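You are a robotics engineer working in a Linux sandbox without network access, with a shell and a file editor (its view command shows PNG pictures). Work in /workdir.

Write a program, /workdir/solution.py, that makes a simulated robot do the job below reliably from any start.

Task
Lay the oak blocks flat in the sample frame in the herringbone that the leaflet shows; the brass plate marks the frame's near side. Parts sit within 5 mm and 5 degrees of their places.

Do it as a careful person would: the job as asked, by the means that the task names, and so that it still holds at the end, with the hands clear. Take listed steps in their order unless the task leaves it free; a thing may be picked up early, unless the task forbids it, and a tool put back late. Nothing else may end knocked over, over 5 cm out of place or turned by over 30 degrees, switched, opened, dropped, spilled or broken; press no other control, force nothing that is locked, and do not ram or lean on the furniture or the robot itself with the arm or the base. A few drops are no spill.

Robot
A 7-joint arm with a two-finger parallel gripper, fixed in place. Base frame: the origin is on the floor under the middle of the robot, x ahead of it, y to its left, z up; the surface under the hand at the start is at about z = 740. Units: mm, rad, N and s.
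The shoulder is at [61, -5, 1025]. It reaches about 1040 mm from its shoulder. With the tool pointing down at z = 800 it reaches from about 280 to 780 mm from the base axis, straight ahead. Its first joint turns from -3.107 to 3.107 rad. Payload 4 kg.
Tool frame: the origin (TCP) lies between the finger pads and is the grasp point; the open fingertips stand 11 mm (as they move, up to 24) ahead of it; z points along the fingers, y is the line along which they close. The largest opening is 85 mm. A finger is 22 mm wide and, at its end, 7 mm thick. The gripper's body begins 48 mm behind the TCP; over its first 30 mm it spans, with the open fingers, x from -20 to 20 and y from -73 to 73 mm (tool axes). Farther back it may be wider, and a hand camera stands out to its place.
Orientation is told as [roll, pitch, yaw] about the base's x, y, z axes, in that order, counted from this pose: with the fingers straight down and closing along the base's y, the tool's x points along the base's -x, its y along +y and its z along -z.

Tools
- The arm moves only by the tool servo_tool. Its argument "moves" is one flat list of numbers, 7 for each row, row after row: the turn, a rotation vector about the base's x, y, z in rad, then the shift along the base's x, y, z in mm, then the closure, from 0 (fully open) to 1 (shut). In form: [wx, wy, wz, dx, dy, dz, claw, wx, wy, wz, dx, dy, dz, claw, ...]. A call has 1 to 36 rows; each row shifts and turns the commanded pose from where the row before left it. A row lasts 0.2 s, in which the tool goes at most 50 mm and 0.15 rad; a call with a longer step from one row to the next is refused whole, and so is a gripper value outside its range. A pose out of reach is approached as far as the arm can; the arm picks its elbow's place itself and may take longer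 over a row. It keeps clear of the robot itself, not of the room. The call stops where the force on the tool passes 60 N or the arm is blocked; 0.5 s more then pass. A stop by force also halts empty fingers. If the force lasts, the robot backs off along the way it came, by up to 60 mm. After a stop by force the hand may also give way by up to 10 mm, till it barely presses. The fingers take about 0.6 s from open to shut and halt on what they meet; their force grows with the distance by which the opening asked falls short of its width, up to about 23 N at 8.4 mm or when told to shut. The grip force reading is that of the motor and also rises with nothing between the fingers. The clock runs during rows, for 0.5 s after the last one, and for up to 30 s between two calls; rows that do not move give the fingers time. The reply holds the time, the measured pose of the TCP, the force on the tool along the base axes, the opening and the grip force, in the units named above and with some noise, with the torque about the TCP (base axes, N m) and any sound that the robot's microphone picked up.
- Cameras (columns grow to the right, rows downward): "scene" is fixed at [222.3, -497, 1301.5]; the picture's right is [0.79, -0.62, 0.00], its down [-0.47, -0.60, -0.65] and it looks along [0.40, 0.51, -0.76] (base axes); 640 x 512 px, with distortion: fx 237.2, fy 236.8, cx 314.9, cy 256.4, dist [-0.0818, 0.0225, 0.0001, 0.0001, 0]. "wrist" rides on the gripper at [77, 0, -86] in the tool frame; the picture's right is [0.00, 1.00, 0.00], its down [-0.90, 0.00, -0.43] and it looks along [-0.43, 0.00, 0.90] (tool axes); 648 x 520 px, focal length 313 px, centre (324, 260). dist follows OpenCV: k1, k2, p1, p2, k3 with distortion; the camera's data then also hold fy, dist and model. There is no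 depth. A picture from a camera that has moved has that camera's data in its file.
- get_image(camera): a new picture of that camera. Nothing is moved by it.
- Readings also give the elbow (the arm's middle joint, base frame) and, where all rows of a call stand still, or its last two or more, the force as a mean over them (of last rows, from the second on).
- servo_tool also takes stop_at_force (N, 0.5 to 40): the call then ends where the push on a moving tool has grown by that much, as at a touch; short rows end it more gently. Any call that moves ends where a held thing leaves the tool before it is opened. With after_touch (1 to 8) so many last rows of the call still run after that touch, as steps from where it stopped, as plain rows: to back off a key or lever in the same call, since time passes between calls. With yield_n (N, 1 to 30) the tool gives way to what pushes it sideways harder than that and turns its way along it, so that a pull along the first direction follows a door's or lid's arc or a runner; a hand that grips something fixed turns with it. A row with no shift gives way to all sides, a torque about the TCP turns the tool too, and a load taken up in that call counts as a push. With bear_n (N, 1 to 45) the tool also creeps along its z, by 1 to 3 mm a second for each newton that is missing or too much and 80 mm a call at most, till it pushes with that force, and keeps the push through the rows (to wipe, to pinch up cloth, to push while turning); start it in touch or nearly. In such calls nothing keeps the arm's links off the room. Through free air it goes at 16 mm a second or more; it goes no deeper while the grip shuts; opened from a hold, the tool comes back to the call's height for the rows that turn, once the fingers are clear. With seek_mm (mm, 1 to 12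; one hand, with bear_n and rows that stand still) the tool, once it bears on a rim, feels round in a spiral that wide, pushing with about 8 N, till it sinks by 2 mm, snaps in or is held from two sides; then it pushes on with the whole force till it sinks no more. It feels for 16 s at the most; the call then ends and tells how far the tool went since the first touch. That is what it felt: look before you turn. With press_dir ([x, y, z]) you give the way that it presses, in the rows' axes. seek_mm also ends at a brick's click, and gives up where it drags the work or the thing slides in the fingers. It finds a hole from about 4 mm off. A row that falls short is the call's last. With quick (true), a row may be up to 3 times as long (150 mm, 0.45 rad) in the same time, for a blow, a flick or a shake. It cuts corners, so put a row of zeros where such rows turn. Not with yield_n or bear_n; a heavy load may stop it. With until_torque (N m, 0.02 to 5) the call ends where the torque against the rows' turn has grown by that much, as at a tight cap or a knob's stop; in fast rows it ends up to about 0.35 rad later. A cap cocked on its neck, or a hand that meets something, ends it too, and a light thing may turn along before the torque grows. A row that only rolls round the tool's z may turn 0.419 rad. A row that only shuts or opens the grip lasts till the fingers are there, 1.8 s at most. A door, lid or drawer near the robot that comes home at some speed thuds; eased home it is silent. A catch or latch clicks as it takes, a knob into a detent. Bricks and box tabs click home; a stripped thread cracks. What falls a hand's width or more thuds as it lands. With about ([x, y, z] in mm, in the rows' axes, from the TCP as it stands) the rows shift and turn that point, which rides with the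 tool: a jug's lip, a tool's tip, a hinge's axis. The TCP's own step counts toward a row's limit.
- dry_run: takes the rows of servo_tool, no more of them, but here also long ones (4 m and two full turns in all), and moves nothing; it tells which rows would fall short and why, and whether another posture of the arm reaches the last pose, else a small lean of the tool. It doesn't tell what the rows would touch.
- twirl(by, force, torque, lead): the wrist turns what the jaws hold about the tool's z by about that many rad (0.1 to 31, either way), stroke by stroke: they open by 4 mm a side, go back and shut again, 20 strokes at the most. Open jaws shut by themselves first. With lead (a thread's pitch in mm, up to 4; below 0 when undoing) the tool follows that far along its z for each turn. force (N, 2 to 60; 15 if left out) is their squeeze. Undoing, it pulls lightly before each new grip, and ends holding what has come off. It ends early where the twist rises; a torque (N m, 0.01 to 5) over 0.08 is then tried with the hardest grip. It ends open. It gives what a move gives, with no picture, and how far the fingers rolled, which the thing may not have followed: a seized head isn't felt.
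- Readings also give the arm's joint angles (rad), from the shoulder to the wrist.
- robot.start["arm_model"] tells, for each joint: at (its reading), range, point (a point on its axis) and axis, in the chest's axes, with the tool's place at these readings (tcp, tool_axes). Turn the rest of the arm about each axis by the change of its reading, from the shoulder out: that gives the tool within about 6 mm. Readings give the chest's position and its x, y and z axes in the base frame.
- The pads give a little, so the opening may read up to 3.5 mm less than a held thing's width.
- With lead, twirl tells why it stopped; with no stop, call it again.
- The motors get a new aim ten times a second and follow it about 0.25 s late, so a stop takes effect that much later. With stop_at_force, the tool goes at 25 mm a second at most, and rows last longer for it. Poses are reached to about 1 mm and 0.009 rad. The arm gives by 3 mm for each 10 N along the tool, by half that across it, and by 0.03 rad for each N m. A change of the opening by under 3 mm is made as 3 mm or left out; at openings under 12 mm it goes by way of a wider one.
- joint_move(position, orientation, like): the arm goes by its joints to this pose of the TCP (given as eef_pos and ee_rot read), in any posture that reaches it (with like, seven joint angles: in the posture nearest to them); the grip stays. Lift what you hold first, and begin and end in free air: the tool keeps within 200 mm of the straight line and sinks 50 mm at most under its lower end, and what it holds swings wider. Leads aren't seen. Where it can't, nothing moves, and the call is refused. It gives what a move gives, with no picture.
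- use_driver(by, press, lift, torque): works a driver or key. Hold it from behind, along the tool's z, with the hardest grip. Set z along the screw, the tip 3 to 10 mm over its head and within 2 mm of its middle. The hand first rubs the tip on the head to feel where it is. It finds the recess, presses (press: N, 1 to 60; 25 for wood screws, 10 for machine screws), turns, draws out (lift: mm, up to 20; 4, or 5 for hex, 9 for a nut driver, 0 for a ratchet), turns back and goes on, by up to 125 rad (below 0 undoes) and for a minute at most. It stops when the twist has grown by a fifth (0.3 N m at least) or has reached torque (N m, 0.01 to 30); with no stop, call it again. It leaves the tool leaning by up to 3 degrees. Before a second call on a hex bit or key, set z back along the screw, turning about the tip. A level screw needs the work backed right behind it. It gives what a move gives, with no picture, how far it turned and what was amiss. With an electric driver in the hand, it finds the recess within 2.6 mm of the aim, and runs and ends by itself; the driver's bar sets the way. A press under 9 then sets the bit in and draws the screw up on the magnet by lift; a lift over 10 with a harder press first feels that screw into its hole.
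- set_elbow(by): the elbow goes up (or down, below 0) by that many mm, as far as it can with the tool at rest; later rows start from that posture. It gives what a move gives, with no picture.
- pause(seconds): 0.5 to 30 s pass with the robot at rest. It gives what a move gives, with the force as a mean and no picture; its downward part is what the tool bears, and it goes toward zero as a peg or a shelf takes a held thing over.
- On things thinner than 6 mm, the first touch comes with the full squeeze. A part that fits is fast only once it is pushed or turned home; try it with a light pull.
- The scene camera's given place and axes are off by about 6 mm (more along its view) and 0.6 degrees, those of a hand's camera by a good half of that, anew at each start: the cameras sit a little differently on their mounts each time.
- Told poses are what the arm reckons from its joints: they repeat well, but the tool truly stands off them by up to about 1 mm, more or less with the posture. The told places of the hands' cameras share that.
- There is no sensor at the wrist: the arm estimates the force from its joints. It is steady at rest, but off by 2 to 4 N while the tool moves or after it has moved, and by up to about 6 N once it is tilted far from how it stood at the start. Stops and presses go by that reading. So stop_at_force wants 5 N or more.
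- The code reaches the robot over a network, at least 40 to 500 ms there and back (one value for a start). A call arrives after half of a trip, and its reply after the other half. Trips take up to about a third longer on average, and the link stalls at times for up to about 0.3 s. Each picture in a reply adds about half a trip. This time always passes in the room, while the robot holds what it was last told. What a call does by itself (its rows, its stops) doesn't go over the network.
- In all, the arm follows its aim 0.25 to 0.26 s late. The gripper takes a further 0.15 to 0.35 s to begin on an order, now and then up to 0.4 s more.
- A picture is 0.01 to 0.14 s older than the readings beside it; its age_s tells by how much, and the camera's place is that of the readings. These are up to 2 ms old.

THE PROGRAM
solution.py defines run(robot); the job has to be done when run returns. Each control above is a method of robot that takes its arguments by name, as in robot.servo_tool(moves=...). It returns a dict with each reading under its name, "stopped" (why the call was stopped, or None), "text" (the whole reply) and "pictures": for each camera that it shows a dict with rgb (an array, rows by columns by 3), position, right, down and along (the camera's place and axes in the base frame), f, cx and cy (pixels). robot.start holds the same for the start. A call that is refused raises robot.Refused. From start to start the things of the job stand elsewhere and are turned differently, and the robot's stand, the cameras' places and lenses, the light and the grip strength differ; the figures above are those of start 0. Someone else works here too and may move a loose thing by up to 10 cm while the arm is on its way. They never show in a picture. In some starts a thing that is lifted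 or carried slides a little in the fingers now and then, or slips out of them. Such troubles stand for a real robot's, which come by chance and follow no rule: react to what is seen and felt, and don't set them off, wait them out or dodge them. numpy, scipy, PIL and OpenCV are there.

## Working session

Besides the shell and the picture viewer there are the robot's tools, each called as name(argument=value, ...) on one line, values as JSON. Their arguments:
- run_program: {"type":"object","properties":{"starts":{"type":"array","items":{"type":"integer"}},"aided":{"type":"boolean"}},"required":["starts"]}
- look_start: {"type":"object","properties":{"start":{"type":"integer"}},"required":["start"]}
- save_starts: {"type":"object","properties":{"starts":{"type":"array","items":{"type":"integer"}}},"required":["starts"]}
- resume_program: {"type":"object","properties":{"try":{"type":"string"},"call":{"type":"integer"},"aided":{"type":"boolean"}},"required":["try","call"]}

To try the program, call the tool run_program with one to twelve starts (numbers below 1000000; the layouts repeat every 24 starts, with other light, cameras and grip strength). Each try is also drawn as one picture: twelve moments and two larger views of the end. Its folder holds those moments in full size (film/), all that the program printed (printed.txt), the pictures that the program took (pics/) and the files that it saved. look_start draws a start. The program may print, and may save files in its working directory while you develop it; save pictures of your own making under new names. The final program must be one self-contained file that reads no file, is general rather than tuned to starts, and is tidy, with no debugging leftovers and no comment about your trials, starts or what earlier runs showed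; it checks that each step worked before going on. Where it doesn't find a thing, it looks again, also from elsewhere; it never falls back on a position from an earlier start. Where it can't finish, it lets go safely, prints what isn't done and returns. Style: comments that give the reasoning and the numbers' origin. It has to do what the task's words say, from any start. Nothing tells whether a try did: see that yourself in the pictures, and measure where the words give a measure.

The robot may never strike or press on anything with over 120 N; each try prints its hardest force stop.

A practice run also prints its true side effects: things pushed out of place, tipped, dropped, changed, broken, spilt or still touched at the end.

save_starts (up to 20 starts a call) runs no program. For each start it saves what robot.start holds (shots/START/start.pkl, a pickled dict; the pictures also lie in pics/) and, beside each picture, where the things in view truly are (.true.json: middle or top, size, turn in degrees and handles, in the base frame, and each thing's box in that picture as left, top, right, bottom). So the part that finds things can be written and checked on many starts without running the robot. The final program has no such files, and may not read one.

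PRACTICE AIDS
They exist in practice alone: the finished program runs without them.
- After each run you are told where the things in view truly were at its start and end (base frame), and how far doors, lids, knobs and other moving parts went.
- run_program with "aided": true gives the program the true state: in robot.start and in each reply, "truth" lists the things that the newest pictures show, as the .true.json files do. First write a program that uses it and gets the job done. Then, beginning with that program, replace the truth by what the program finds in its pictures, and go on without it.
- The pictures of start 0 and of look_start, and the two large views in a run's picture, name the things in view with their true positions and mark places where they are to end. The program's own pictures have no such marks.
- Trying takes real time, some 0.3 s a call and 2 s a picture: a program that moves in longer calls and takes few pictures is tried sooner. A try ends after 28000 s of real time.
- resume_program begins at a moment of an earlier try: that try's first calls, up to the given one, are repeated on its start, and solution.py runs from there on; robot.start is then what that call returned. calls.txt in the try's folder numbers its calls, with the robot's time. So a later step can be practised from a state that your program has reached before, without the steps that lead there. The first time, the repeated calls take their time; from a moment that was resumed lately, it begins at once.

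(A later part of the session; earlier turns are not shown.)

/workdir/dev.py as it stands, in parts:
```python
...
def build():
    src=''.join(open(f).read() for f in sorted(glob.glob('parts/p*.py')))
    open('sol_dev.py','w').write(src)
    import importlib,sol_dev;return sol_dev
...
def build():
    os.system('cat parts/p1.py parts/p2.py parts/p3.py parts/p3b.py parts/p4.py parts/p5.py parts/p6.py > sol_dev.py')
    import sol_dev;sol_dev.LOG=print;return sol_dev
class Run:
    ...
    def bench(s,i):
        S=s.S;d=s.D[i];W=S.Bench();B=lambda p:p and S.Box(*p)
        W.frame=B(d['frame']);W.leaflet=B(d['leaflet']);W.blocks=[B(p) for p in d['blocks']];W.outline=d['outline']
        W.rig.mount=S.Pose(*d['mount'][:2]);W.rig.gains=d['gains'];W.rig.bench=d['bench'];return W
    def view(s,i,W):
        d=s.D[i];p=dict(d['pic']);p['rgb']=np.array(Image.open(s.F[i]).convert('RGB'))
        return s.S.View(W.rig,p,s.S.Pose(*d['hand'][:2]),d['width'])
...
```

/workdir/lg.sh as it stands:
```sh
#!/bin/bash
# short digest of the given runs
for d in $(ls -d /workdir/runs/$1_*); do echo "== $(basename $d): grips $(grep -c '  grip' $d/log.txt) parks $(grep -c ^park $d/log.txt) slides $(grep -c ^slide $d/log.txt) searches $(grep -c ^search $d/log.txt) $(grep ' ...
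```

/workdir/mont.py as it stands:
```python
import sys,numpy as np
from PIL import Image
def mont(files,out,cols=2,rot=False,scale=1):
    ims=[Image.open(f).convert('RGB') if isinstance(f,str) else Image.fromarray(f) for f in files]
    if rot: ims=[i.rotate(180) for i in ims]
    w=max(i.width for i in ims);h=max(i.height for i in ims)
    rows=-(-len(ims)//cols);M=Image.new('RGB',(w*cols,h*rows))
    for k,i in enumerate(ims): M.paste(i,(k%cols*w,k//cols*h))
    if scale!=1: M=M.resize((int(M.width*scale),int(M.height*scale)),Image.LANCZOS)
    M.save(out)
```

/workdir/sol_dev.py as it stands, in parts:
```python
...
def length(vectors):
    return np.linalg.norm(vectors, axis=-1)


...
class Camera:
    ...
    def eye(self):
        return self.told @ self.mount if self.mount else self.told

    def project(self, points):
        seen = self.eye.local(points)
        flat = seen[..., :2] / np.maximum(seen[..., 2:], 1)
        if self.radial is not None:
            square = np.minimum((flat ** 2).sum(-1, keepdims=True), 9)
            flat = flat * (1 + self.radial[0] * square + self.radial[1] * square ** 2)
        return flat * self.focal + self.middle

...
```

View /workdir/runs/015_start14/film.png

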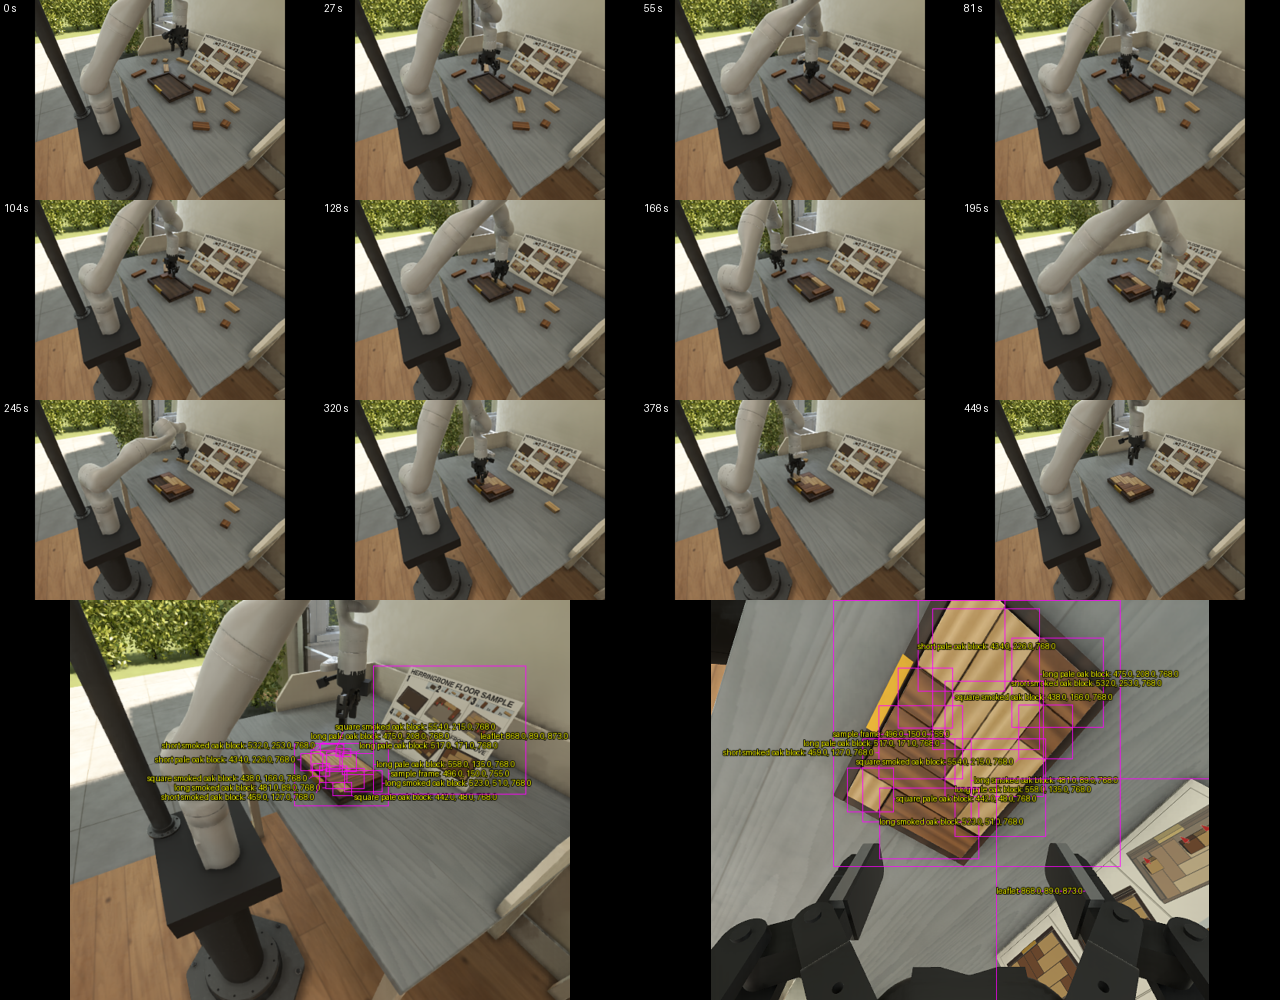

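run_program(starts=[3,6,7,8,9,10,11,12])

```text
start 3: the program ran to its end; ended at 537 s after 265 calls; force stops 0; side effects: none; picture: runs/016_start3/film.png
truly, at the start (base frame, mm): sample frame middle [612.0, 47.0, 755.0], turned -89.0 degrees; short smoked oak block middle [567.0, -243.0, 750.0], turned 175.0 degrees; square smoked oak block middle [630.0, -147.0, 750.0], turned 149.0 degrees; long pale oak block middle [513.0, 374.0, 750.0], turned 10.0 degrees; long smoked oak block middle [585.0, 305.0, 750.0], turned 3.0 degrees; long pale oak block middle [424.0, 8.0, 750.0], turned -96.0 degrees; long smoked oak block middle [422.0, -137.0, 750.0], turned 54.0 degrees; long pale oak block middle [628.0, 240.0, 750.0], turned -6.0 degrees; short smoked oak block middle [800.0, 288.0, 750.0], turned 145.0 degrees; short pale oak block middle [732.0, -154.0, 750.0], turned 19.0 degrees; square smoked oak block middle [758.0, -44.0, 750.0], turned 123.0 degrees; square pale oak block middle [672.0, 472.0, 750.0], turned -152.0 degrees
truly, at the end (base frame, mm): sample frame middle [612.0, 47.0, 755.0], turned -89.0 degrees; short smoked oak block middle [652.0, 148.0, 768.0], turned -179.0 degrees; square smoked oak block middle [673.0, 109.0, 768.0], turned -179.0 degrees; long pale oak block middle [593.0, 106.0, 768.0], turned -89.0 degrees; long smoked oak block middle [634.0, -52.0, 768.0], turned 1.0 degrees; long pale oak block middle [634.0, 67.0, 768.0], turned -89.0 degrees; long smoked oak block middle [593.0, -13.0, 768.0], turned 1.0 degrees; long pale oak block middle [674.0, 30.0, 768.0], turned -89.0 degrees; short smoked oak block middle [573.0, 27.0, 768.0], turned -179.0 degrees; short pale oak block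 middle [553.0, 126.0, 768.0], turned 91.0 degrees; square smoked oak block middle [554.0, 66.0, 768.0], turned 1.0 degrees; square pale oak block middle [554.0, -53.0, 768.0], turned 91.0 degrees; leaflet middle [923.0, -41.0, 873.0], turned -88.0 degrees
11 of 11 blocks lie in their places.

start 6: the program ran to its end; ended at 490 s after 238 calls; force stops 0; side effects: none; picture: runs/016_start6/film.png
truly, at the start (base frame, mm): sample frame middle [622.0, 44.0, 755.0], turned -92.0 degrees; short smoked oak block middle [658.0, -335.0, 750.0], turned -175.0 degrees; square smoked oak block middle [522.0, -413.0, 750.0], turned -26.0 degrees; long pale oak block middle [579.0, 356.0, 750.0], turned -175.0 degrees; long smoked oak block middle [453.0, 249.0, 750.0], turned -110.0 degrees; long pale oak block middle [510.0, -223.0, 750.0], turned 21.0 degrees; long smoked oak block middle [689.0, -149.0, 750.0], turned 21.0 degrees; long pale oak block middle [657.0, 245.0, 750.0], turned 24.0 degrees; short smoked oak block middle [796.0, 388.0, 750.0], turned 172.0 degrees; short pale oak block middle [716.0, -254.0, 750.0], turned -94.0 degrees; square smoked oak block middle [817.0, -217.0, 750.0], turned -89.0 degrees; square pale oak block middle [433.0, 444.0, 750.0], turned 41.0 degrees
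truly, at the end (base frame, mm): sample frame middle [622.0, 44.0, 755.0], turned -92.0 degrees; short smoked oak block middle [667.0, 143.0, 768.0], turned 178.0 degrees; square smoked oak block middle [685.0, 103.0, 768.0], turned -2.0 degrees; long pale oak block middle [606.0, 105.0, 768.0], turned 88.0 degrees; long smoked oak block middle [601.0, -16.0, 768.0], turned 177.0 degrees; long pale oak block middle [644.0, 63.0, 768.0], turned 88.0 degrees; long smoked oak block middle [639.0, -57.0, 768.0], turned -2.0 degrees; long pale oak block middle [682.0, 23.0, 768.0], turned 88.0 degrees; short smoked oak block middle [582.0, 25.0, 768.0], turned 178.0 degrees; short pale oak block middle [567.0, 125.0, 768.0], turned -91.0 degrees; square smoked oak block middle [564.0, 65.0, 768.0], turned -2.0 degrees; square pale oak block middle [559.0, -54.0, 768.0], turned 88.0 degrees; leaflet middle [935.0, 54.0, 873.0], turned -76.0 degrees
11 of 11 blocks lie in their places.

start 7: the program ran to its end; ended at 512 s after 259 calls; force stops 0; side effects: none; picture: runs/016_start7/film.png
truly, at the start (base frame, mm): sample frame middle [491.0, 12.0, 755.0], turned 150.0 degrees; short smoked oak block middle [607.0, -375.0, 750.0], turned -102.0 degrees; square smoked oak block middle [515.0, -418.0, 750.0], turned 8.0 degrees; long pale oak block middle [609.0, 394.0, 750.0], turned 179.0 degrees; long smoked oak block middle [671.0, 296.0, 750.0], turned 55.0 degrees; long pale oak block middle [454.0, -278.0, 750.0], turned 105.0 degrees; long smoked oak block middle [597.0, -173.0, 750.0], turned 1.0 degrees; long pale oak block middle [447.0, 271.0, 750.0], turned 120.0 degrees; short smoked oak block middle [783.0, -44.0, 750.0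], turned -50.0 degrees; short pale oak block middle [728.0, -147.0, 750.0], turned 14.0 degrees; square smoked oak block middle [578.0, -271.0, 750.0], turned 3.0 degrees; square pale oak block middle [735.0, 181.0, 750.0], turned -110.0 degrees
truly, at the end (base frame, mm): sample frame middle [492.0, 12.0, 755.0], turned 150.0 degrees; short smoked oak block middle [494.0, 56.0, 768.0], turned -120.0 degrees; square smoked oak block middle [537.0, 53.0, 768.0], turned 60.0 degrees; long pale oak block middle [552.0, -2.0, 768.0], turned 150.0 degrees; long smoked oak block middle [449.0, 58.0, 768.0], turned 60.0 degrees; long pale oak block middle [445.0, -32.0, 768.0], turned 150.0 degrees; long smoked oak block middle [394.0, 44.0, 768.0], turned 60.0 degrees; long pale oak block middle [498.0, -17.0, 768.0], turned 150.0 degrees; short smoked oak block middle [558.0, -74.0, 768.0], turned -120.0 degrees; short pale oak block middle [589.0, 23.0, 768.0], turned -30.0 degrees; square smoked oak block middle [514.0, -71.0, 768.0], turned 60.0 degrees; square pale oak block middle [435.0, 112.0, 768.0], turned -30.0 degrees; leaflet middle [939.0, 38.0, 873.0], turned -89.0 degrees
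11 of 11 blocks lie in their places.

start 8: the program ran to its end; ended at 389 s after 225 calls; force stops 0; side effects: none; picture: runs/016_start8/film.png
truly, at the start (base frame, mm): sample frame middle [503.0, 29.0, 755.0], turned 179.0 degrees; short smoked oak block middle [782.0, -321.0, 750.0], turned -37.0 degrees; square smoked oak block middle [480.0, -426.0, 750.0], turned 28.0 degrees; long pale oak block middle [541.0, 407.0, 750.0], turned 12.0 degrees; long smoked oak block middle [405.0, 238.0, 750.0], turned -24.0 degrees; long pale oak block middle [547.0, -285.0, 750.0], turned -165.0 degrees; long smoked oak block middle [745.0, -43.0, 750.0], turned 76.0 degrees; long pale oak block middle [566.0, 212.0, 750.0], turned 3.0 degrees; short smoked oak block middle [742.0, 318.0, 750.0], turned 77.0 degrees; short pale oak block middle [663.0, -402.0, 750.0], turned -97.0 degrees; square smoked oak block middle [653.0, -156.0, 750.0], turned 22.0 degrees; square pale oak block middle [731.0, 159.0, 750.0], turned -153.0 degrees
truly, at the end (base frame, mm): sample frame middle [503.0, 29.0, 755.0], turned 179.0 degrees; short smoked oak block middle [483.0, 67.0, 768.0], turned 89.0 degrees; square smoked oak block middle [523.0, 87.0, 768.0], turned 89.0 degrees; long pale oak block middle [562.0, 46.0, 768.0], turned -1.0 degrees; long smoked oak block middle [402.0, 9.0, 768.0], turned -91.0 degrees; long pale oak block middle [522.0, 7.0, 768.0], turned 179.0 degrees; long smoked oak block middle [444.0, 49.0, 768.0], turned 89.0 degrees; long pale oak block middle [484.0, -32.0, 768.0], turned -1.0 degrees; short smoked oak block middle [603.0, -14.0, 768.0], turned 89.0 degrees; short pale oak block middle [582.0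, 86.0, 768.0], turned 179.0 degrees; square smoked oak block middle [563.0, -33.0, 768.0], turned 89.0 degrees; square pale oak block middle [405.0, 89.0, 768.0], turned 179.0 degrees; leaflet middle [932.0, -22.0, 873.0], turned -91.0 degrees
11 of 11 blocks lie in their places.

start 9: the program ran to its end; ended at 511 s after 245 calls; force stops 1, the hardest at 60 N; side effects: none; picture: runs/016_start9/film.png
truly, at the start (base frame, mm): sample frame middle [559.0, 100.0, 755.0], turned -90.0 degrees; short smoked oak block middle [318.0, -76.0, 750.0], turned -148.0 degrees; square smoked oak block middle [490.0, -175.0, 750.0], turned 155.0 degrees; long pale oak block middle [394.0, 122.0, 750.0], turned 85.0 degrees; long smoked oak block middle [613.0, 560.0, 750.0], turned 112.0 degrees; long pale oak block middle [785.0, -177.0, 750.0], turned 88.0 degrees; long smoked oak block middle [646.0, -207.0, 750.0], turned 92.0 degrees; long pale oak block middle [468.0, 357.0, 750.0], turned 81.0 degrees; short smoked oak block middle [690.0, 303.0, 750.0], turned 99.0 degrees; short pale oak block middle [406.0, -64.0, 750.0], turned 84.0 degrees; square smoked oak block middle [723.0, 177.0, 750.0], turned 107.0 degrees; square pale oak block middle [540.0, 374.0, 750.0], turned -87.0 degrees
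truly, at the end (base frame, mm): sample frame middle [560.0, 100.0, 755.0], turned -90.0 degrees; short smoked oak block middle [521.0, 80.0, 768.0], turned 180.0 degrees; square smoked oak block middle [501.0, 119.0, 768.0], turned -180.0 degrees; long pale oak block middle [621.0, 82.0, 768.0], turned 90.0 degrees; long smoked oak block middle [540.0, 41.0, 768.0], turned 0.0 degrees; long pale oak block middle [541.0, 160.0, 768.0], turned 90.0 degrees; long smoked oak block middle [580.0, 1.0, 768.0], turned 0.0 degrees; long pale oak block middle [581.0, 121.0, 768.0], turned 90.0 degrees; short smoked oak block middle [601.0, 201.0, 768.0], turned 0.0 degrees; short pale oak block middle [501.0, 179.0, 768.0], turned 91.0 degrees; square smoked oak block middle [621.0, 162.0, 768.0], turned -180.0 degrees; square pale oak block middle [500.0, 1.0, 768.0], turned -90.0 degrees; leaflet middle [905.0, 119.0, 873.0], turned -97.0 degrees
11 of 11 blocks lie in their places.

start 10: the program ran to its end; ended at 581 s after 270 calls; force stops 0; side effects: none; picture: runs/016_start10/film.png
truly, at the start (base frame, mm): sample frame middle [506.0, 186.0, 755.0], turned -2.0 degrees; short smoked oak block middle [442.0, -150.0, 750.0], turned -4.0 degrees; square smoked oak block middle [781.0, -256.0, 750.0], turned 147.0 degrees; long pale oak block middle [523.0, 530.0, 750.0], turned 166.0 degrees; long smoked oak block middle [544.0, 433.0, 750.0], turned 7.0 degrees; long pale oak block middle [664.0, -96.0, 750.0], turned 2.0 degrees; long smoked oak block middle [478.0, 30.0, 750.0], turned -176.0 degrees; long pale oak block middle [589.0, 359.0, 750.0], turned -10.0 degrees; short smoked oak block middle [714.0, 260.0, 750.0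], turned -123.0 degrees; short pale oak block middle [712.0, -175.0, 750.0], turned -14.0 degrees; square smoked oak block middle [703.0, -306.0, 750.0], turned 70.0 degrees; square pale oak block middle [772.0, 401.0, 750.0], turned 76.0 degrees
truly, at the end (base frame, mm): sample frame middle [506.0, 186.0, 755.0], turned -2.0 degrees; short smoked oak block middle [525.0, 147.0, 768.0], turned 88.0 degrees; square smoked oak block middle [485.0, 128.0, 768.0], turned -92.0 degrees; long pale oak block middle [445.0, 170.0, 768.0], turned 178.0 degrees; long smoked oak block middle [565.0, 165.0, 768.0], turned -92.0 degrees; long pale oak block middle [486.0, 209.0, 768.0], turned -2.0 degrees; long smoked oak block middle [607.0, 204.0, 768.0], turned -92.0 degrees; long pale oak block middle [526.0, 247.0, 768.0], turned -2.0 degrees; short smoked oak block middle [407.0, 230.0, 768.0], turned -92.0 degrees; short pale oak block middle [425.0, 130.0, 768.0], turned -2.0 degrees; square smoked oak block middle [447.0, 249.0, 768.0], turned 88.0 degrees; square pale oak block middle [603.0, 125.0, 768.0], turned -1.0 degrees; leaflet middle [940.0, 117.0, 873.0], turned -90.0 degrees
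11 of 11 blocks lie in their places.

start 11: the program ran to its end; ended at 445 s after 224 calls; force stops 0; side effects: none; picture: runs/016_start11/film.png
truly, at the start (base frame, mm): sample frame middle [559.0, -50.0, 755.0], turned -90.0 degrees; short smoked oak block middle [625.0, -484.0, 750.0], turned 23.0 degrees; square smoked oak block middle [449.0, -307.0, 750.0], turned -6.0 degrees; long pale oak block middle [628.0, 351.0, 750.0], turned -41.0 degrees; long smoked oak block middle [316.0, 186.0, 750.0], turned -87.0 degrees; long pale oak block middle [550.0, -304.0, 750.0], turned -137.0 degrees; long smoked oak block middle [713.0, -336.0, 750.0], turned -43.0 degrees; long pale oak block middle [422.0, 187.0, 750.0], turned 101.0 degrees; short smoked oak block middle [634.0, 235.0, 750.0], turned 170.0 degrees; short pale oak block middle [720.0, -211.0, 750.0], turned 80.0 degrees; square smoked oak block middle [393.0, -74.0, 750.0], turned 124.0 degrees; square pale oak block middle [718.0, -49.0, 750.0], turned 155.0 degrees
truly, at the end (base frame, mm): sample frame middle [560.0, -50.0, 755.0], turned -90.0 degrees; short smoked oak block middle [520.0, -71.0, 768.0], turned 0.0 degrees; square smoked oak block middle [501.0, -31.0, 768.0], turned 0.0 degrees; long pale oak block middle [541.0, 9.0, 768.0], turned -90.0 degrees; long smoked oak block middle [581.0, -151.0, 768.0], turned 0.0 degrees; long pale oak block middle [621.0, -69.0, 768.0], turned -90.0 degrees; long smoked oak block middle [540.0, -110.0, 768.0], turned 0.0 degrees; long pale oak block middle [581.0, -31.0, 768.0], turned 90.0 degrees; short smoked oak block middle [601.0, 51.0, 768.0], turned -180.0 degrees; short pale oak block middle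 [501.0, 29.0, 768.0], turned 90.0 degrees; square smoked oak block middle [621.0, 11.0, 768.0], turned 180.0 degrees; square pale oak block middle [501.0, -149.0, 768.0], turned 89.0 degrees; leaflet middle [872.0, -46.0, 873.0], turned -87.0 degrees
11 of 11 blocks lie in their places.

start 12: the program ran to its end; ended at 396 s after 223 calls; force stops 0; side effects: none; picture: runs/016_start12/film.png
truly, at the start (base frame, mm): sample frame middle [499.0, -1.0, 755.0], turned 2.0 degrees; short smoked oak block middle [450.0, -361.0, 750.0], turned 82.0 degrees; square smoked oak block middle [656.0, -284.0, 750.0], turned 46.0 degrees; long pale oak block middle [747.0, 324.0, 750.0], turned -52.0 degrees; long smoked oak block middle [639.0, 176.0, 750.0], turned 91.0 degrees; long pale oak block middle [409.0, -221.0, 750.0], turned -127.0 degrees; long smoked oak block middle [620.0, -451.0, 750.0], turned 153.0 degrees; long pale oak block middle [545.0, 214.0, 750.0], turned -128.0 degrees; short smoked oak block middle [403.0, 444.0, 750.0], turned -178.0 degrees; short pale oak block middle [641.0, -205.0, 750.0], turned -171.0 degrees; square smoked oak block middle [572.0, -305.0, 750.0], turned 141.0 degrees; square pale oak block middle [679.0, -95.0, 750.0], turned 57.0 degrees
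truly, at the end (base frame, mm): sample frame middle [498.0, -1.0, 755.0], turned 2.0 degrees; short smoked oak block middle [396.0, 36.0, 768.0], turned 93.0 degrees; square smoked oak block middle [482.0, -61.0, 768.0], turned 92.0 degrees; long pale oak block middle [439.0, -22.0, 768.0], turned 2.0 degrees; long smoked oak block middle [598.0, 24.0, 768.0], turned 92.0 degrees; long pale oak block middle [476.0, 19.0, 768.0], turned -177.0 degrees; long smoked oak block middle [559.0, -18.0, 768.0], turned -88.0 degrees; long pale oak block middle [514.0, 61.0, 768.0], turned -177.0 degrees; short smoked oak block middle [521.0, -39.0, 768.0], turned 92.0 degrees; short pale oak block middle [422.0, -63.0, 768.0], turned -177.0 degrees; square smoked oak block middle [435.0, 57.0, 768.0], turned -87.0 degrees; square pale oak block middle [601.0, -56.0, 768.0], turned 3.0 degrees; leaflet middle [836.0, -55.0, 873.0], turned -90.0 degrees
11 of 11 blocks lie in their places.
```

```bash
cd /workdir; ./lg.sh 016
```

```text
== 016_start10: grips 15 parks 1 slides 0 searches 3       look 74 cpu 67
 3 has slipped out of the fingers;
== 016_start11: grips 11 parks 0 slides 1 searches 0       look 58 cpu 34

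== 016_start12: grips 11 parks 0 slides 1 searches 0       look 58 cpu 33

== 016_start3: grips 12 parks 1 slides 0 searches 3       look 73 cpu 62
 1 does not show where it should be; 2 is not in the fingers as meant;
== 016_start6: grips 13 parks 2 slides 0 searches 0       look 63 cpu 36

== 016_start7: grips 14 parks 0 slides 0 searches 3       look 70 cpu 67
 3 has slipped out of the fingers;
== 016_start8: grips 12 parks 1 slides 0 searches 0       look 59 cpu 37

== 016_start9: grips 12 parks 1 slides 1 searches 1       look 65 cpu 46
 1 has met something on its way in; 1 has slipped out of the fingers;
```

```bash
cd /workdir && grep -n 'stopped' runs/016_start9/log.txt | cut -c1-210; echo; grep -n -B22 -A28 'MISHAP the block has met' runs/016_start9/log.txt | cut -c1-190
```

```text
44:      mv 61.5 21 [559.29 100.1  782.08] err [ 0.44 -0.31 15.08] [-1.89 -3.91  3.52] F [0.4, -0.6, 1.0] w 0.0 q7 1.707 stopped in row 13: the force on the tool chan
148:      mv 178.2 5 [578.27  -1.66 802.3 ] err [ 1.25 -1.59  4.69] [ 6.24 -7.2   1.72] F [0.6, -1.4, 3.8] w 21.5 q7 0.424 stopped in row 5: the force on the tool passe
273:      mv 343.9 21 [ 788.47 -174.69  784.94] err [-0.17  2.07 15.28] [ 0.94 -0.1  -2.88] F [1.0, 1.0, 0.6] w 0.0 q7 -1.389 stopped in row 15: the force on the tool chan

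180-      mv 238.6 2 [653.21 316.07 798.71] err [-0.35  0.01  0.48] [-0.   -0.05  0.03] F [-1.4, -1.1, 2.6] w 70.5 q7 2.002 
181-      look 30 cpu 34
182-   measure long smoked block [619.54 400.   750.08] 111.6 0.0 [0.94 0.   0.96] 198
183-take long smoked block [619.54 400.   750.08] cost 7 tilt 0.0
184-      mv 242.9 13 [619.41 400.11 816.36] err [-0.13  0.11  0.19] [-1.84  4.1  -2.7 ] F [2.7, -0.4, 0.8] w 64.4 q7 1.429 
185-      look 31 cpu 34
186-   measure long smoked block [619.67 399.25 750.08] 111.7 0.0 [0.97 0.   0.98] 180
187-      mv 245.0 3 [619.59 398.82 797.78] err [-0.08 -0.43 -0.39] [-1.54  2.85 -4.77] F [1.9, -0.8, 1.2] w 55.7 q7 1.435 
188-      mv 247.6 9 [619.49 399.42 776.49] err [-0.18  0.17  0.31] [-1.74 -4.77  3.25] F [0.0, -0.5, 2.0] w 55.7 q7 1.443 
189-      mv 249.6 1 [619.5  399.42 776.89] err [-0.11  0.1   0.59] [-1.41 -1.93  1.94] F [-0.1, 0.2, 1.9] w 39.7 q7 1.443 
190-      look 32 cpu 35
191-   measure long smoked block [619.36 399.47 750.08] 111.6 0.0 [0.96 0.   0.99] 145
192-   grip [ -0.1   -0.34 -26.78] 1.0 -0.3
193-lay Slot(step=3, shade='smoked', column=4, row=0, columns=1, rows=3, offset=(0.5, 0.4))
194-      mv 256.3 24 [536.51  40.4  824.26] err [-2.24  0.65  0.41] [ 0.07 -1.04  3.69] F [2.8, -0.9, 0.0] w 39.7 q7 0.471 
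195-      look 33 cpu 35
196-   frame [-0.23  0.69  0.  ] 0.09 0.98
197-   held [ -0.17  -0.35 -26.45] 1.7 -0.2 0.93
198-   seat [-10.  -1.] [-4.31  1.59] entry [-2.  -2.1] passage [0.5 0.4]
199-      mv 258.4 3 [537.91  42.24 817.47] err [ 0.87 -0.15 -0.05] [ 0.56  1.77 -4.9 ] F [2.6, -2.2, 0.3] w 39.7 q7 0.45 
200-      mv 260.1 4 [537.71  43.64 810.67] err [0.67 1.25 2.15] [ 2.55  2.78 -4.96] F [1.8, -0.2, 5.0] w 39.7 q7 0.466 
201-      mv 261.7 4 [536.81  41.43 821.47] err [-0.22 -0.95 -2.05] [0.55 1.78 1.28] F [0.9, -0.3, -0.3] w 39.7 q7 0.464 
202:MISHAP the block has met something on its way in
203-lay Slot(step=3, shade='smoked', column=4, row=0, columns=1, rows=3, offset=(0.5, 0.4))
204-      mv 263.7 4 [538.52  40.33 823.27] err [-0.62 -0.05 -0.25] [-4.42 -4.24  1.42] F [0.3, -1.2, -0.1] w 39.1 q7 0.459 
205-      look 34 cpu 36
206-   frame [ 0.   -0.12  0.  ] 0.0 0.98
207-   held [ -0.17  -0.33 -26.6 ] 2.1 -0.2 0.9
208-   seat [-10.  -1.] [-4.31  1.59] entry [-2.  -2.1] passage [0.5 0.7]
209-      mv 265.7 3 [537.57  42.33 818.05] err [0.44 0.06 0.39] [-5.29  1.22  2.21] F [1.2, -0.2, 1.7] w 39.1 q7 0.456 
210-      mv 267.6 5 [536.67  42.43 808.35] err [-0.46  0.16 -0.31] [-5.29  1.22  2.21] F [2.0, -0.2, 2.2] w 39.1 q7 0.464 
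211-      mv 269.0 3 [540.57  39.93 807.84] err [0.64 0.16 0.18] [3.7  1.27 1.91] F [1.2, 0.1, 2.2] w 39.1 q7 0.476 
212-      mv 270.7 3 [539.47  39.83 802.04] err [-0.46  0.06  0.24] [3.7  1.27 1.91] F [1.7, -0.2, 1.5] w 39.1 q7 0.482 
213-      mv 272.1 1 [539.57  39.63 801.93] err [-0.18 -0.17  0.04] [ 2.25 -4.24  1.15] F [1.3, 0.0, 1.1] w 45.5 q7 0.483 
214-      mv 273.6 3 [540.07  39.23 816.93] err [ 0.11 -0.38  0.  ] [ 0.04 -2.02  0.04] F [-0.5, -1.2, 0.1] w 45.5 q7 0.466 
215-      mv 274.8 2 [540.37  39.03 841.63] err [-0.3  -0.17 -0.29] [0.02 1.98 0.04] F [2.2, 0.7, -0.6] w 70.5 q7 0.452 
216-      look 35 cpu 36
217-   measure long smoked block [538.34  40.78 768.08] 0.4 0.0 [0.98 0.   0.98] 186
218-   laid [-0.25 -0.26 -0.  ] 0.4
219-take long pale block [466.72 358.12 750.08] cost 3 tilt 0.0
220-      mv 280.3 18 [468.96 358.01 816.07] err [ 2.24 -0.11 -0.1 ] [ 4.05 -3.81 -4.92] F [0.7, -0.7, 1.2] w 64.4 q7 0.988 
221-      look 36 cpu 36
222-   measure long pale block [466.84 356.29 750.08] 81.2 0.0 [0.99 0.   1.  ] 179
223-      mv 282.4 3 [466.81 356.44 798.17] err [-0.04  0.15 -0.  ] [-5.45 -1.84 -1.79] F [0.5, -1.4, 2.1] w 55.7 q7 0.988 
224-      mv 285.1 9 [467.02 356.54 776.36] err [0.17 0.25 0.19] [2.97 6.98 7.2 ] F [3.2, -1.7, 0.7] w 55.7 q7 1.014 
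225-      mv 287.2 1 [467.12 356.64 776.86] err [0.2  0.25 0.61] [3.76 3.89 4.32] F [3.1, -1.8, 0.8] w 39.1 q7 1.014 
226-      look 37 cpu 36
227-   measure long pale block [466.36 356.42 750.08] 81.4 0.0 [0.98 0.   1.  ] 146
228-   grip [  0.57  -0.62 -26.76] 1.0 -0.3
229-lay Slot(step=3, shade='pale', column=1, row=2, columns=3, rows=1, offset=(-0.2, 1.5))
230-      mv 292.6 17 [579.68 120.8  823.83] err [ 0.3  -0.24  0.01] [ 0.98  1.02 -6.53] F [0.1, 2.0, 0.7] w 39.1 q7 1.6 
```

```bash
cd /workdir && grep -B12 -A0 'MISHAP.*fingers as meant' runs/016_start3/log.txt | cut -c1-170
```

```text
      mv 133.7 25 [750.22  29.73 816.13] err [-0.71  0.76  0.51] [-0.89  1.58 -3.88] F [-1.2, -0.1, -1.6] w 64.3 q7 0.473 
      look 17 cpu 27
   measure square smoked block [750.51  28.16 749.52] -150.8 0.0 [0.81 0.   0.93] 172
      mv 135.5 3 [749.96  28.29 797.63] err [-0.55  0.13  0.  ] [ 2.84  2.87 -4.64] F [-0.8, -0.4, -1.7] w 55.1 q7 0.475 
      mv 138.1 9 [750.26  28.3  775.14] err [-0.25  0.13 -0.49] [-4.06 -3.25 -3.65] F [1.9, -0.6, -2.6] w 55.1 q7 0.471 
      mv 140.1 1 [750.36  28.2  775.54] err [-0.04 -0.01  0.11] [-2.43 -1.96  4.81] F [1.1, -1.1, -3.0] w 39.1 q7 0.476 
      look 18 cpu 27
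   measure square smoked block [750.45  28.76 749.52] -60.7 0.0 [0.5 0.  0.9] 136
   forget square smoked block [750.51  28.16 749.52]
      mv 141.9 1 [750.52  28.43 775.2 ] err [ 0.07 -0.11  0.17] [-1.46 -1.17  2.89] F [1.1, -1.2, -2.9] w 45.2 q7 0.476 
      mv 143.3 3 [750.42  28.83 790.  ] err [-0.05  0.33 -0.2 ] [ 0.02 -0.02  0.03] F [-0.1, 0.3, -2.7] w 45.2 q7 0.476 
      mv 145.0 2 [750.22  29.13 814.9 ] err [-0.12  0.19 -0.1 ] [ 0.02 -0.02  0.03] F [-1.4, -0.4, -1.2] w 70.0 q7 0.475 
MISHAP a square smoked block is not in the fingers as meant
--
      mv 174.1 13 [751.59  29.01 815.87] err [ 0.82 -0.18  0.25] [-0.99  6.42 -3.76] F [-1.0, -1.1, -0.8] w 63.9 q7 -1.03 
      look 22 cpu 37
   measure square smoked block [750.48  29.23 749.52] 29.0 0.0 [0.83 0.   1.  ] 171
      mv 176.0 3 [750.68  28.8  798.36] err [ 0.2  -0.44  0.73] [-1.26 -2.62  5.28] F [0.5, -0.3, -2.6] w 55.1 q7 -1.018 
      mv 178.6 9 [750.28  29.3  775.66] err [-0.2   0.06  0.03] [-2.24 -0.87  5.28] F [0.2, -2.5, -1.8] w 55.1 q7 -1.014 
      mv 180.7 1 [750.67  29.3  775.45] err [ 0.28  0.04 -0.18] [ 2.25 -0.81 -1.83] F [-1.2, -1.9, -1.3] w 39.1 q7 -1.019 
      look 23 cpu 37
   measure square smoked block [750.8   30.31 749.52] 119.0 0.0 [0.44 0.   1.  ] 137
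   forget square smoked block [750.48  29.23 749.52]
      mv 182.8 1 [750.96  29.38 775.68] err [ 0.27  0.02 -0.11] [ 3.1   0.48 -1.1 ] F [-1.0, -1.9, -1.4] w 45.2 q7 -1.019 
      mv 184.1 3 [751.16  29.68 791.08] err [0.19 0.36 0.4 ] [-1.79 -1.02  0.01] F [-0.5, -2.1, -1.3] w 45.2 q7 -1.021 
      mv 185.8 2 [751.16  29.08 816.18] err [ 0.   -0.55  0.1 ] [-0.04 -0.05  0.01] F [0.0, -1.4, -1.1] w 70.0 q7 -1.025 
MISHAP a square smoked block is not in the fingers as meant
```

```bash
cd /workdir && sed -n '128,168p' runs/016_start9/log.txt | cut -c1-220; grep -n '17[0-9]\.[0-9]' runs/016_start9/calls.txt | cut -c1-400 | head; cat > t.py <<'EOF'
from dev import *
S=build()
R=Run(S,'016_start3')
ims=[]
for i in (18,23):
    W=R.bench(i);v=R.view(i,W);ims.append(v.rgb.clip(0,255).astype('u1'));ims.append((np.dstack([v.share['smoked'],v.share['pale'],v.share['frame']])*255).astype('u1'))
    b=min(W.blocks,key=lambda b:S.length(b.centre-v.eye.centre));p=v.project(b.centre+S.UP*10).astype(int);print(v.rgb[p[1]-8:p[1]+8,p[0]-8:p[0]+8].mean((0,1)))
mont(ims,'pics/a.png',2,scale=.7)
EOF
python t.py
```

```text
   laid [-1.61  0.72 -0.  ] 0.1
take long smoked block [ 644.47 -206.06  750.08] cost 10 tilt 0.0
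      mv 157.7 14 [ 644.6  -206.32  815.71] err [ 0.14 -0.26 -0.47] [ 0.94 -0.4  -1.97] F [1.7, 0.9, -0.4] w 64.4 q7 2.035 
      look 21 cpu 22
   measure long smoked block [ 645.31 -207.07  750.08] -87.9 0.0 [0.98 0.   0.98] 179
      mv 160.3 3 [ 645.36 -206.98  798.56] err [0.05 0.09 0.38] [ 0.   -1.25 -0.18] F [1.2, -0.2, 0.5] w 55.7 q7 2.037 
      mv 162.9 9 [ 645.16 -206.78  775.36] err [-0.15  0.29 -0.82] [ 0.   -1.25 -0.18] F [2.6, 0.1, 2.0] w 55.7 q7 2.037 
      mv 164.9 1 [ 645.36 -206.98  775.86] err [ 0.11 -0.03  0.01] [ 0.   -0.75 -0.11] F [2.7, 0.0, 2.0] w 39.1 q7 2.037 
      look 22 cpu 22
   measure long smoked block [ 645.05 -206.91  750.08] -88.0 0.0 [0.96 0.   1.  ] 144
   grip [ -0.03  -0.24 -25.51] 0.7 -0.1
lay Slot(step=2, shade='smoked', column=5, row=1, columns=1, rows=3, offset=(1.0, 1.0))
      mv 170.9 20 [577.17   0.56 822.59] err [-1.39  1.39  0.01] [0.03 1.95 4.6 ] F [2.0, -0.3, 0.3] w 39.1 q7 0.4 
      look 23 cpu 23
   frame [-0.01  0.54  0.  ] 0.07 0.86
   held [ -0.02  -0.39 -27.54] 1.5 -0.1 1.0
   seat [ -2.56 -10.  ] [1. 1.] entry [3.5 0. ] passage [-0.3 -1.5]
      mv 173.1 3 [578.16  -4.25 818.51] err [-0.36 -0.38 -0.1 ] [ 2.23 -0.21 -6.51] F [2.1, 1.0, 1.0] w 39.1 q7 0.405 
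      mv 174.7 4 [578.76  -4.45 809.81] err [ 0.24 -0.58  0.2 ] [ 2.23 -0.21 -6.51] F [2.4, 2.2, -0.8] w 39.1 q7 0.41 
      mv 176.2 3 [576.97   0.74 808.32] err [-0.05  0.81 -0.29] [-6.77 -0.21  1.63] F [2.9, -0.3, -0.1] w 39.1 q7 0.401 
      mv 178.2 5 [578.27  -1.66 802.3 ] err [ 1.25 -1.59  4.69] [ 6.24 -7.2   1.72] F [0.6, -1.4, 3.8] w 21.5 q7 0.424 stopped in row 5: the force on the tool passe
   forget long smoked block [578.64  -1.17 774.76]
      mv 180.1 1 [577.97  -1.07 801.71] err [-0.3   0.6  -0.59] [ 0.97 10.    2.01] F [1.0, -1.0, 1.3] w 28.1 q7 0.421 
      mv 181.6 3 [577.17  -0.07 814.01] err [-0.76  1.08 -2.7 ] [-0.    0.    0.02] F [1.7, -0.4, 1.3] w 28.1 q7 0.408 
      mv 183.4 2 [577.27   0.44 839.21] err [0.17 0.63 0.2 ] [ 0.01 -3.   -1.98] F [2.7, -0.4, 1.1] w 70.5 q7 0.386 
MISHAP a long smoked block has slipped out of the fingers
search Counter({('smoked', (119.0, 39.0, 20.0)): 1}) [array([578.64,  -1.17, 760.08])]
      mv 188.8 21 [588.3  -20.13 889.13] err [ 3.24 -0.02 -0.95] [ 0.13 -4.14 -0.  ] F [1.2, 1.2, -3.0] w 85.3 q7 1.993 
      look 24 cpu 23
      mv 194.8 21 [557.71  -1.03 890.33] err [-0.93  0.09  0.26] [ 2.98 -2.97  6.07] F [0.9, 0.8, 1.1] w 85.3 q7 0.339 
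      look 25 cpu 24
      mv 200.8 21 [585.15  19.62 891.3 ] err [0.   1.87 1.22] [-0.07 -1.8  -0.45] F [0.2, 0.2, 2.1] w 85.3 q7 -1.353 
      look 26 cpu 24
  lead smoked [577.88   3.78 760.08] 5440 3 [ 6584. 12333. 18673.]
   measure long smoked block [578.16   3.68 768.08] 178.4 0.0 [0.97 0.01 1.  ] 221
take long smoked block [611.4  561.96 750.08] cost 464 tilt 0.75
      mv 218.9 36 [648.11 477.12 799.33] err [ 2.56 -0.31  0.96] [-0.87 -3.09 -3.09] F [1.1, 0.5, 4.0] w 64.4 q7 1.698 
      look 27 cpu 33
   measure long smoked block [611.78 560.14 750.08] 112.2 0.0 [0.97 0.   0.97] 199
      mv 221.1 3 [641.53 487.2  784.61] err [-0.03  0.12 -0.6 ] [-3.42 -3.22  3.25] F [1.8, 1.1, 2.8] w 55.1 q7 1.698 
      mv 223.8 9 [635.93 501.2  769.61] err [0.02 0.24 0.5 ] [-1.57 -2.46  3.25] F [2.4, -0.8, 2.6] w 55.1 q7 1.693 
83:83 170.9 s servo_tool
84:84 171.3 s get_image
85:85 173.1 s servo_tool
86:86 174.7 s servo_tool
87:87 176.2 s servo_tool
88:88 178.2 s servo_tool
[79.11 60.27 48.98]
[78.99 62.38 52.23]
```

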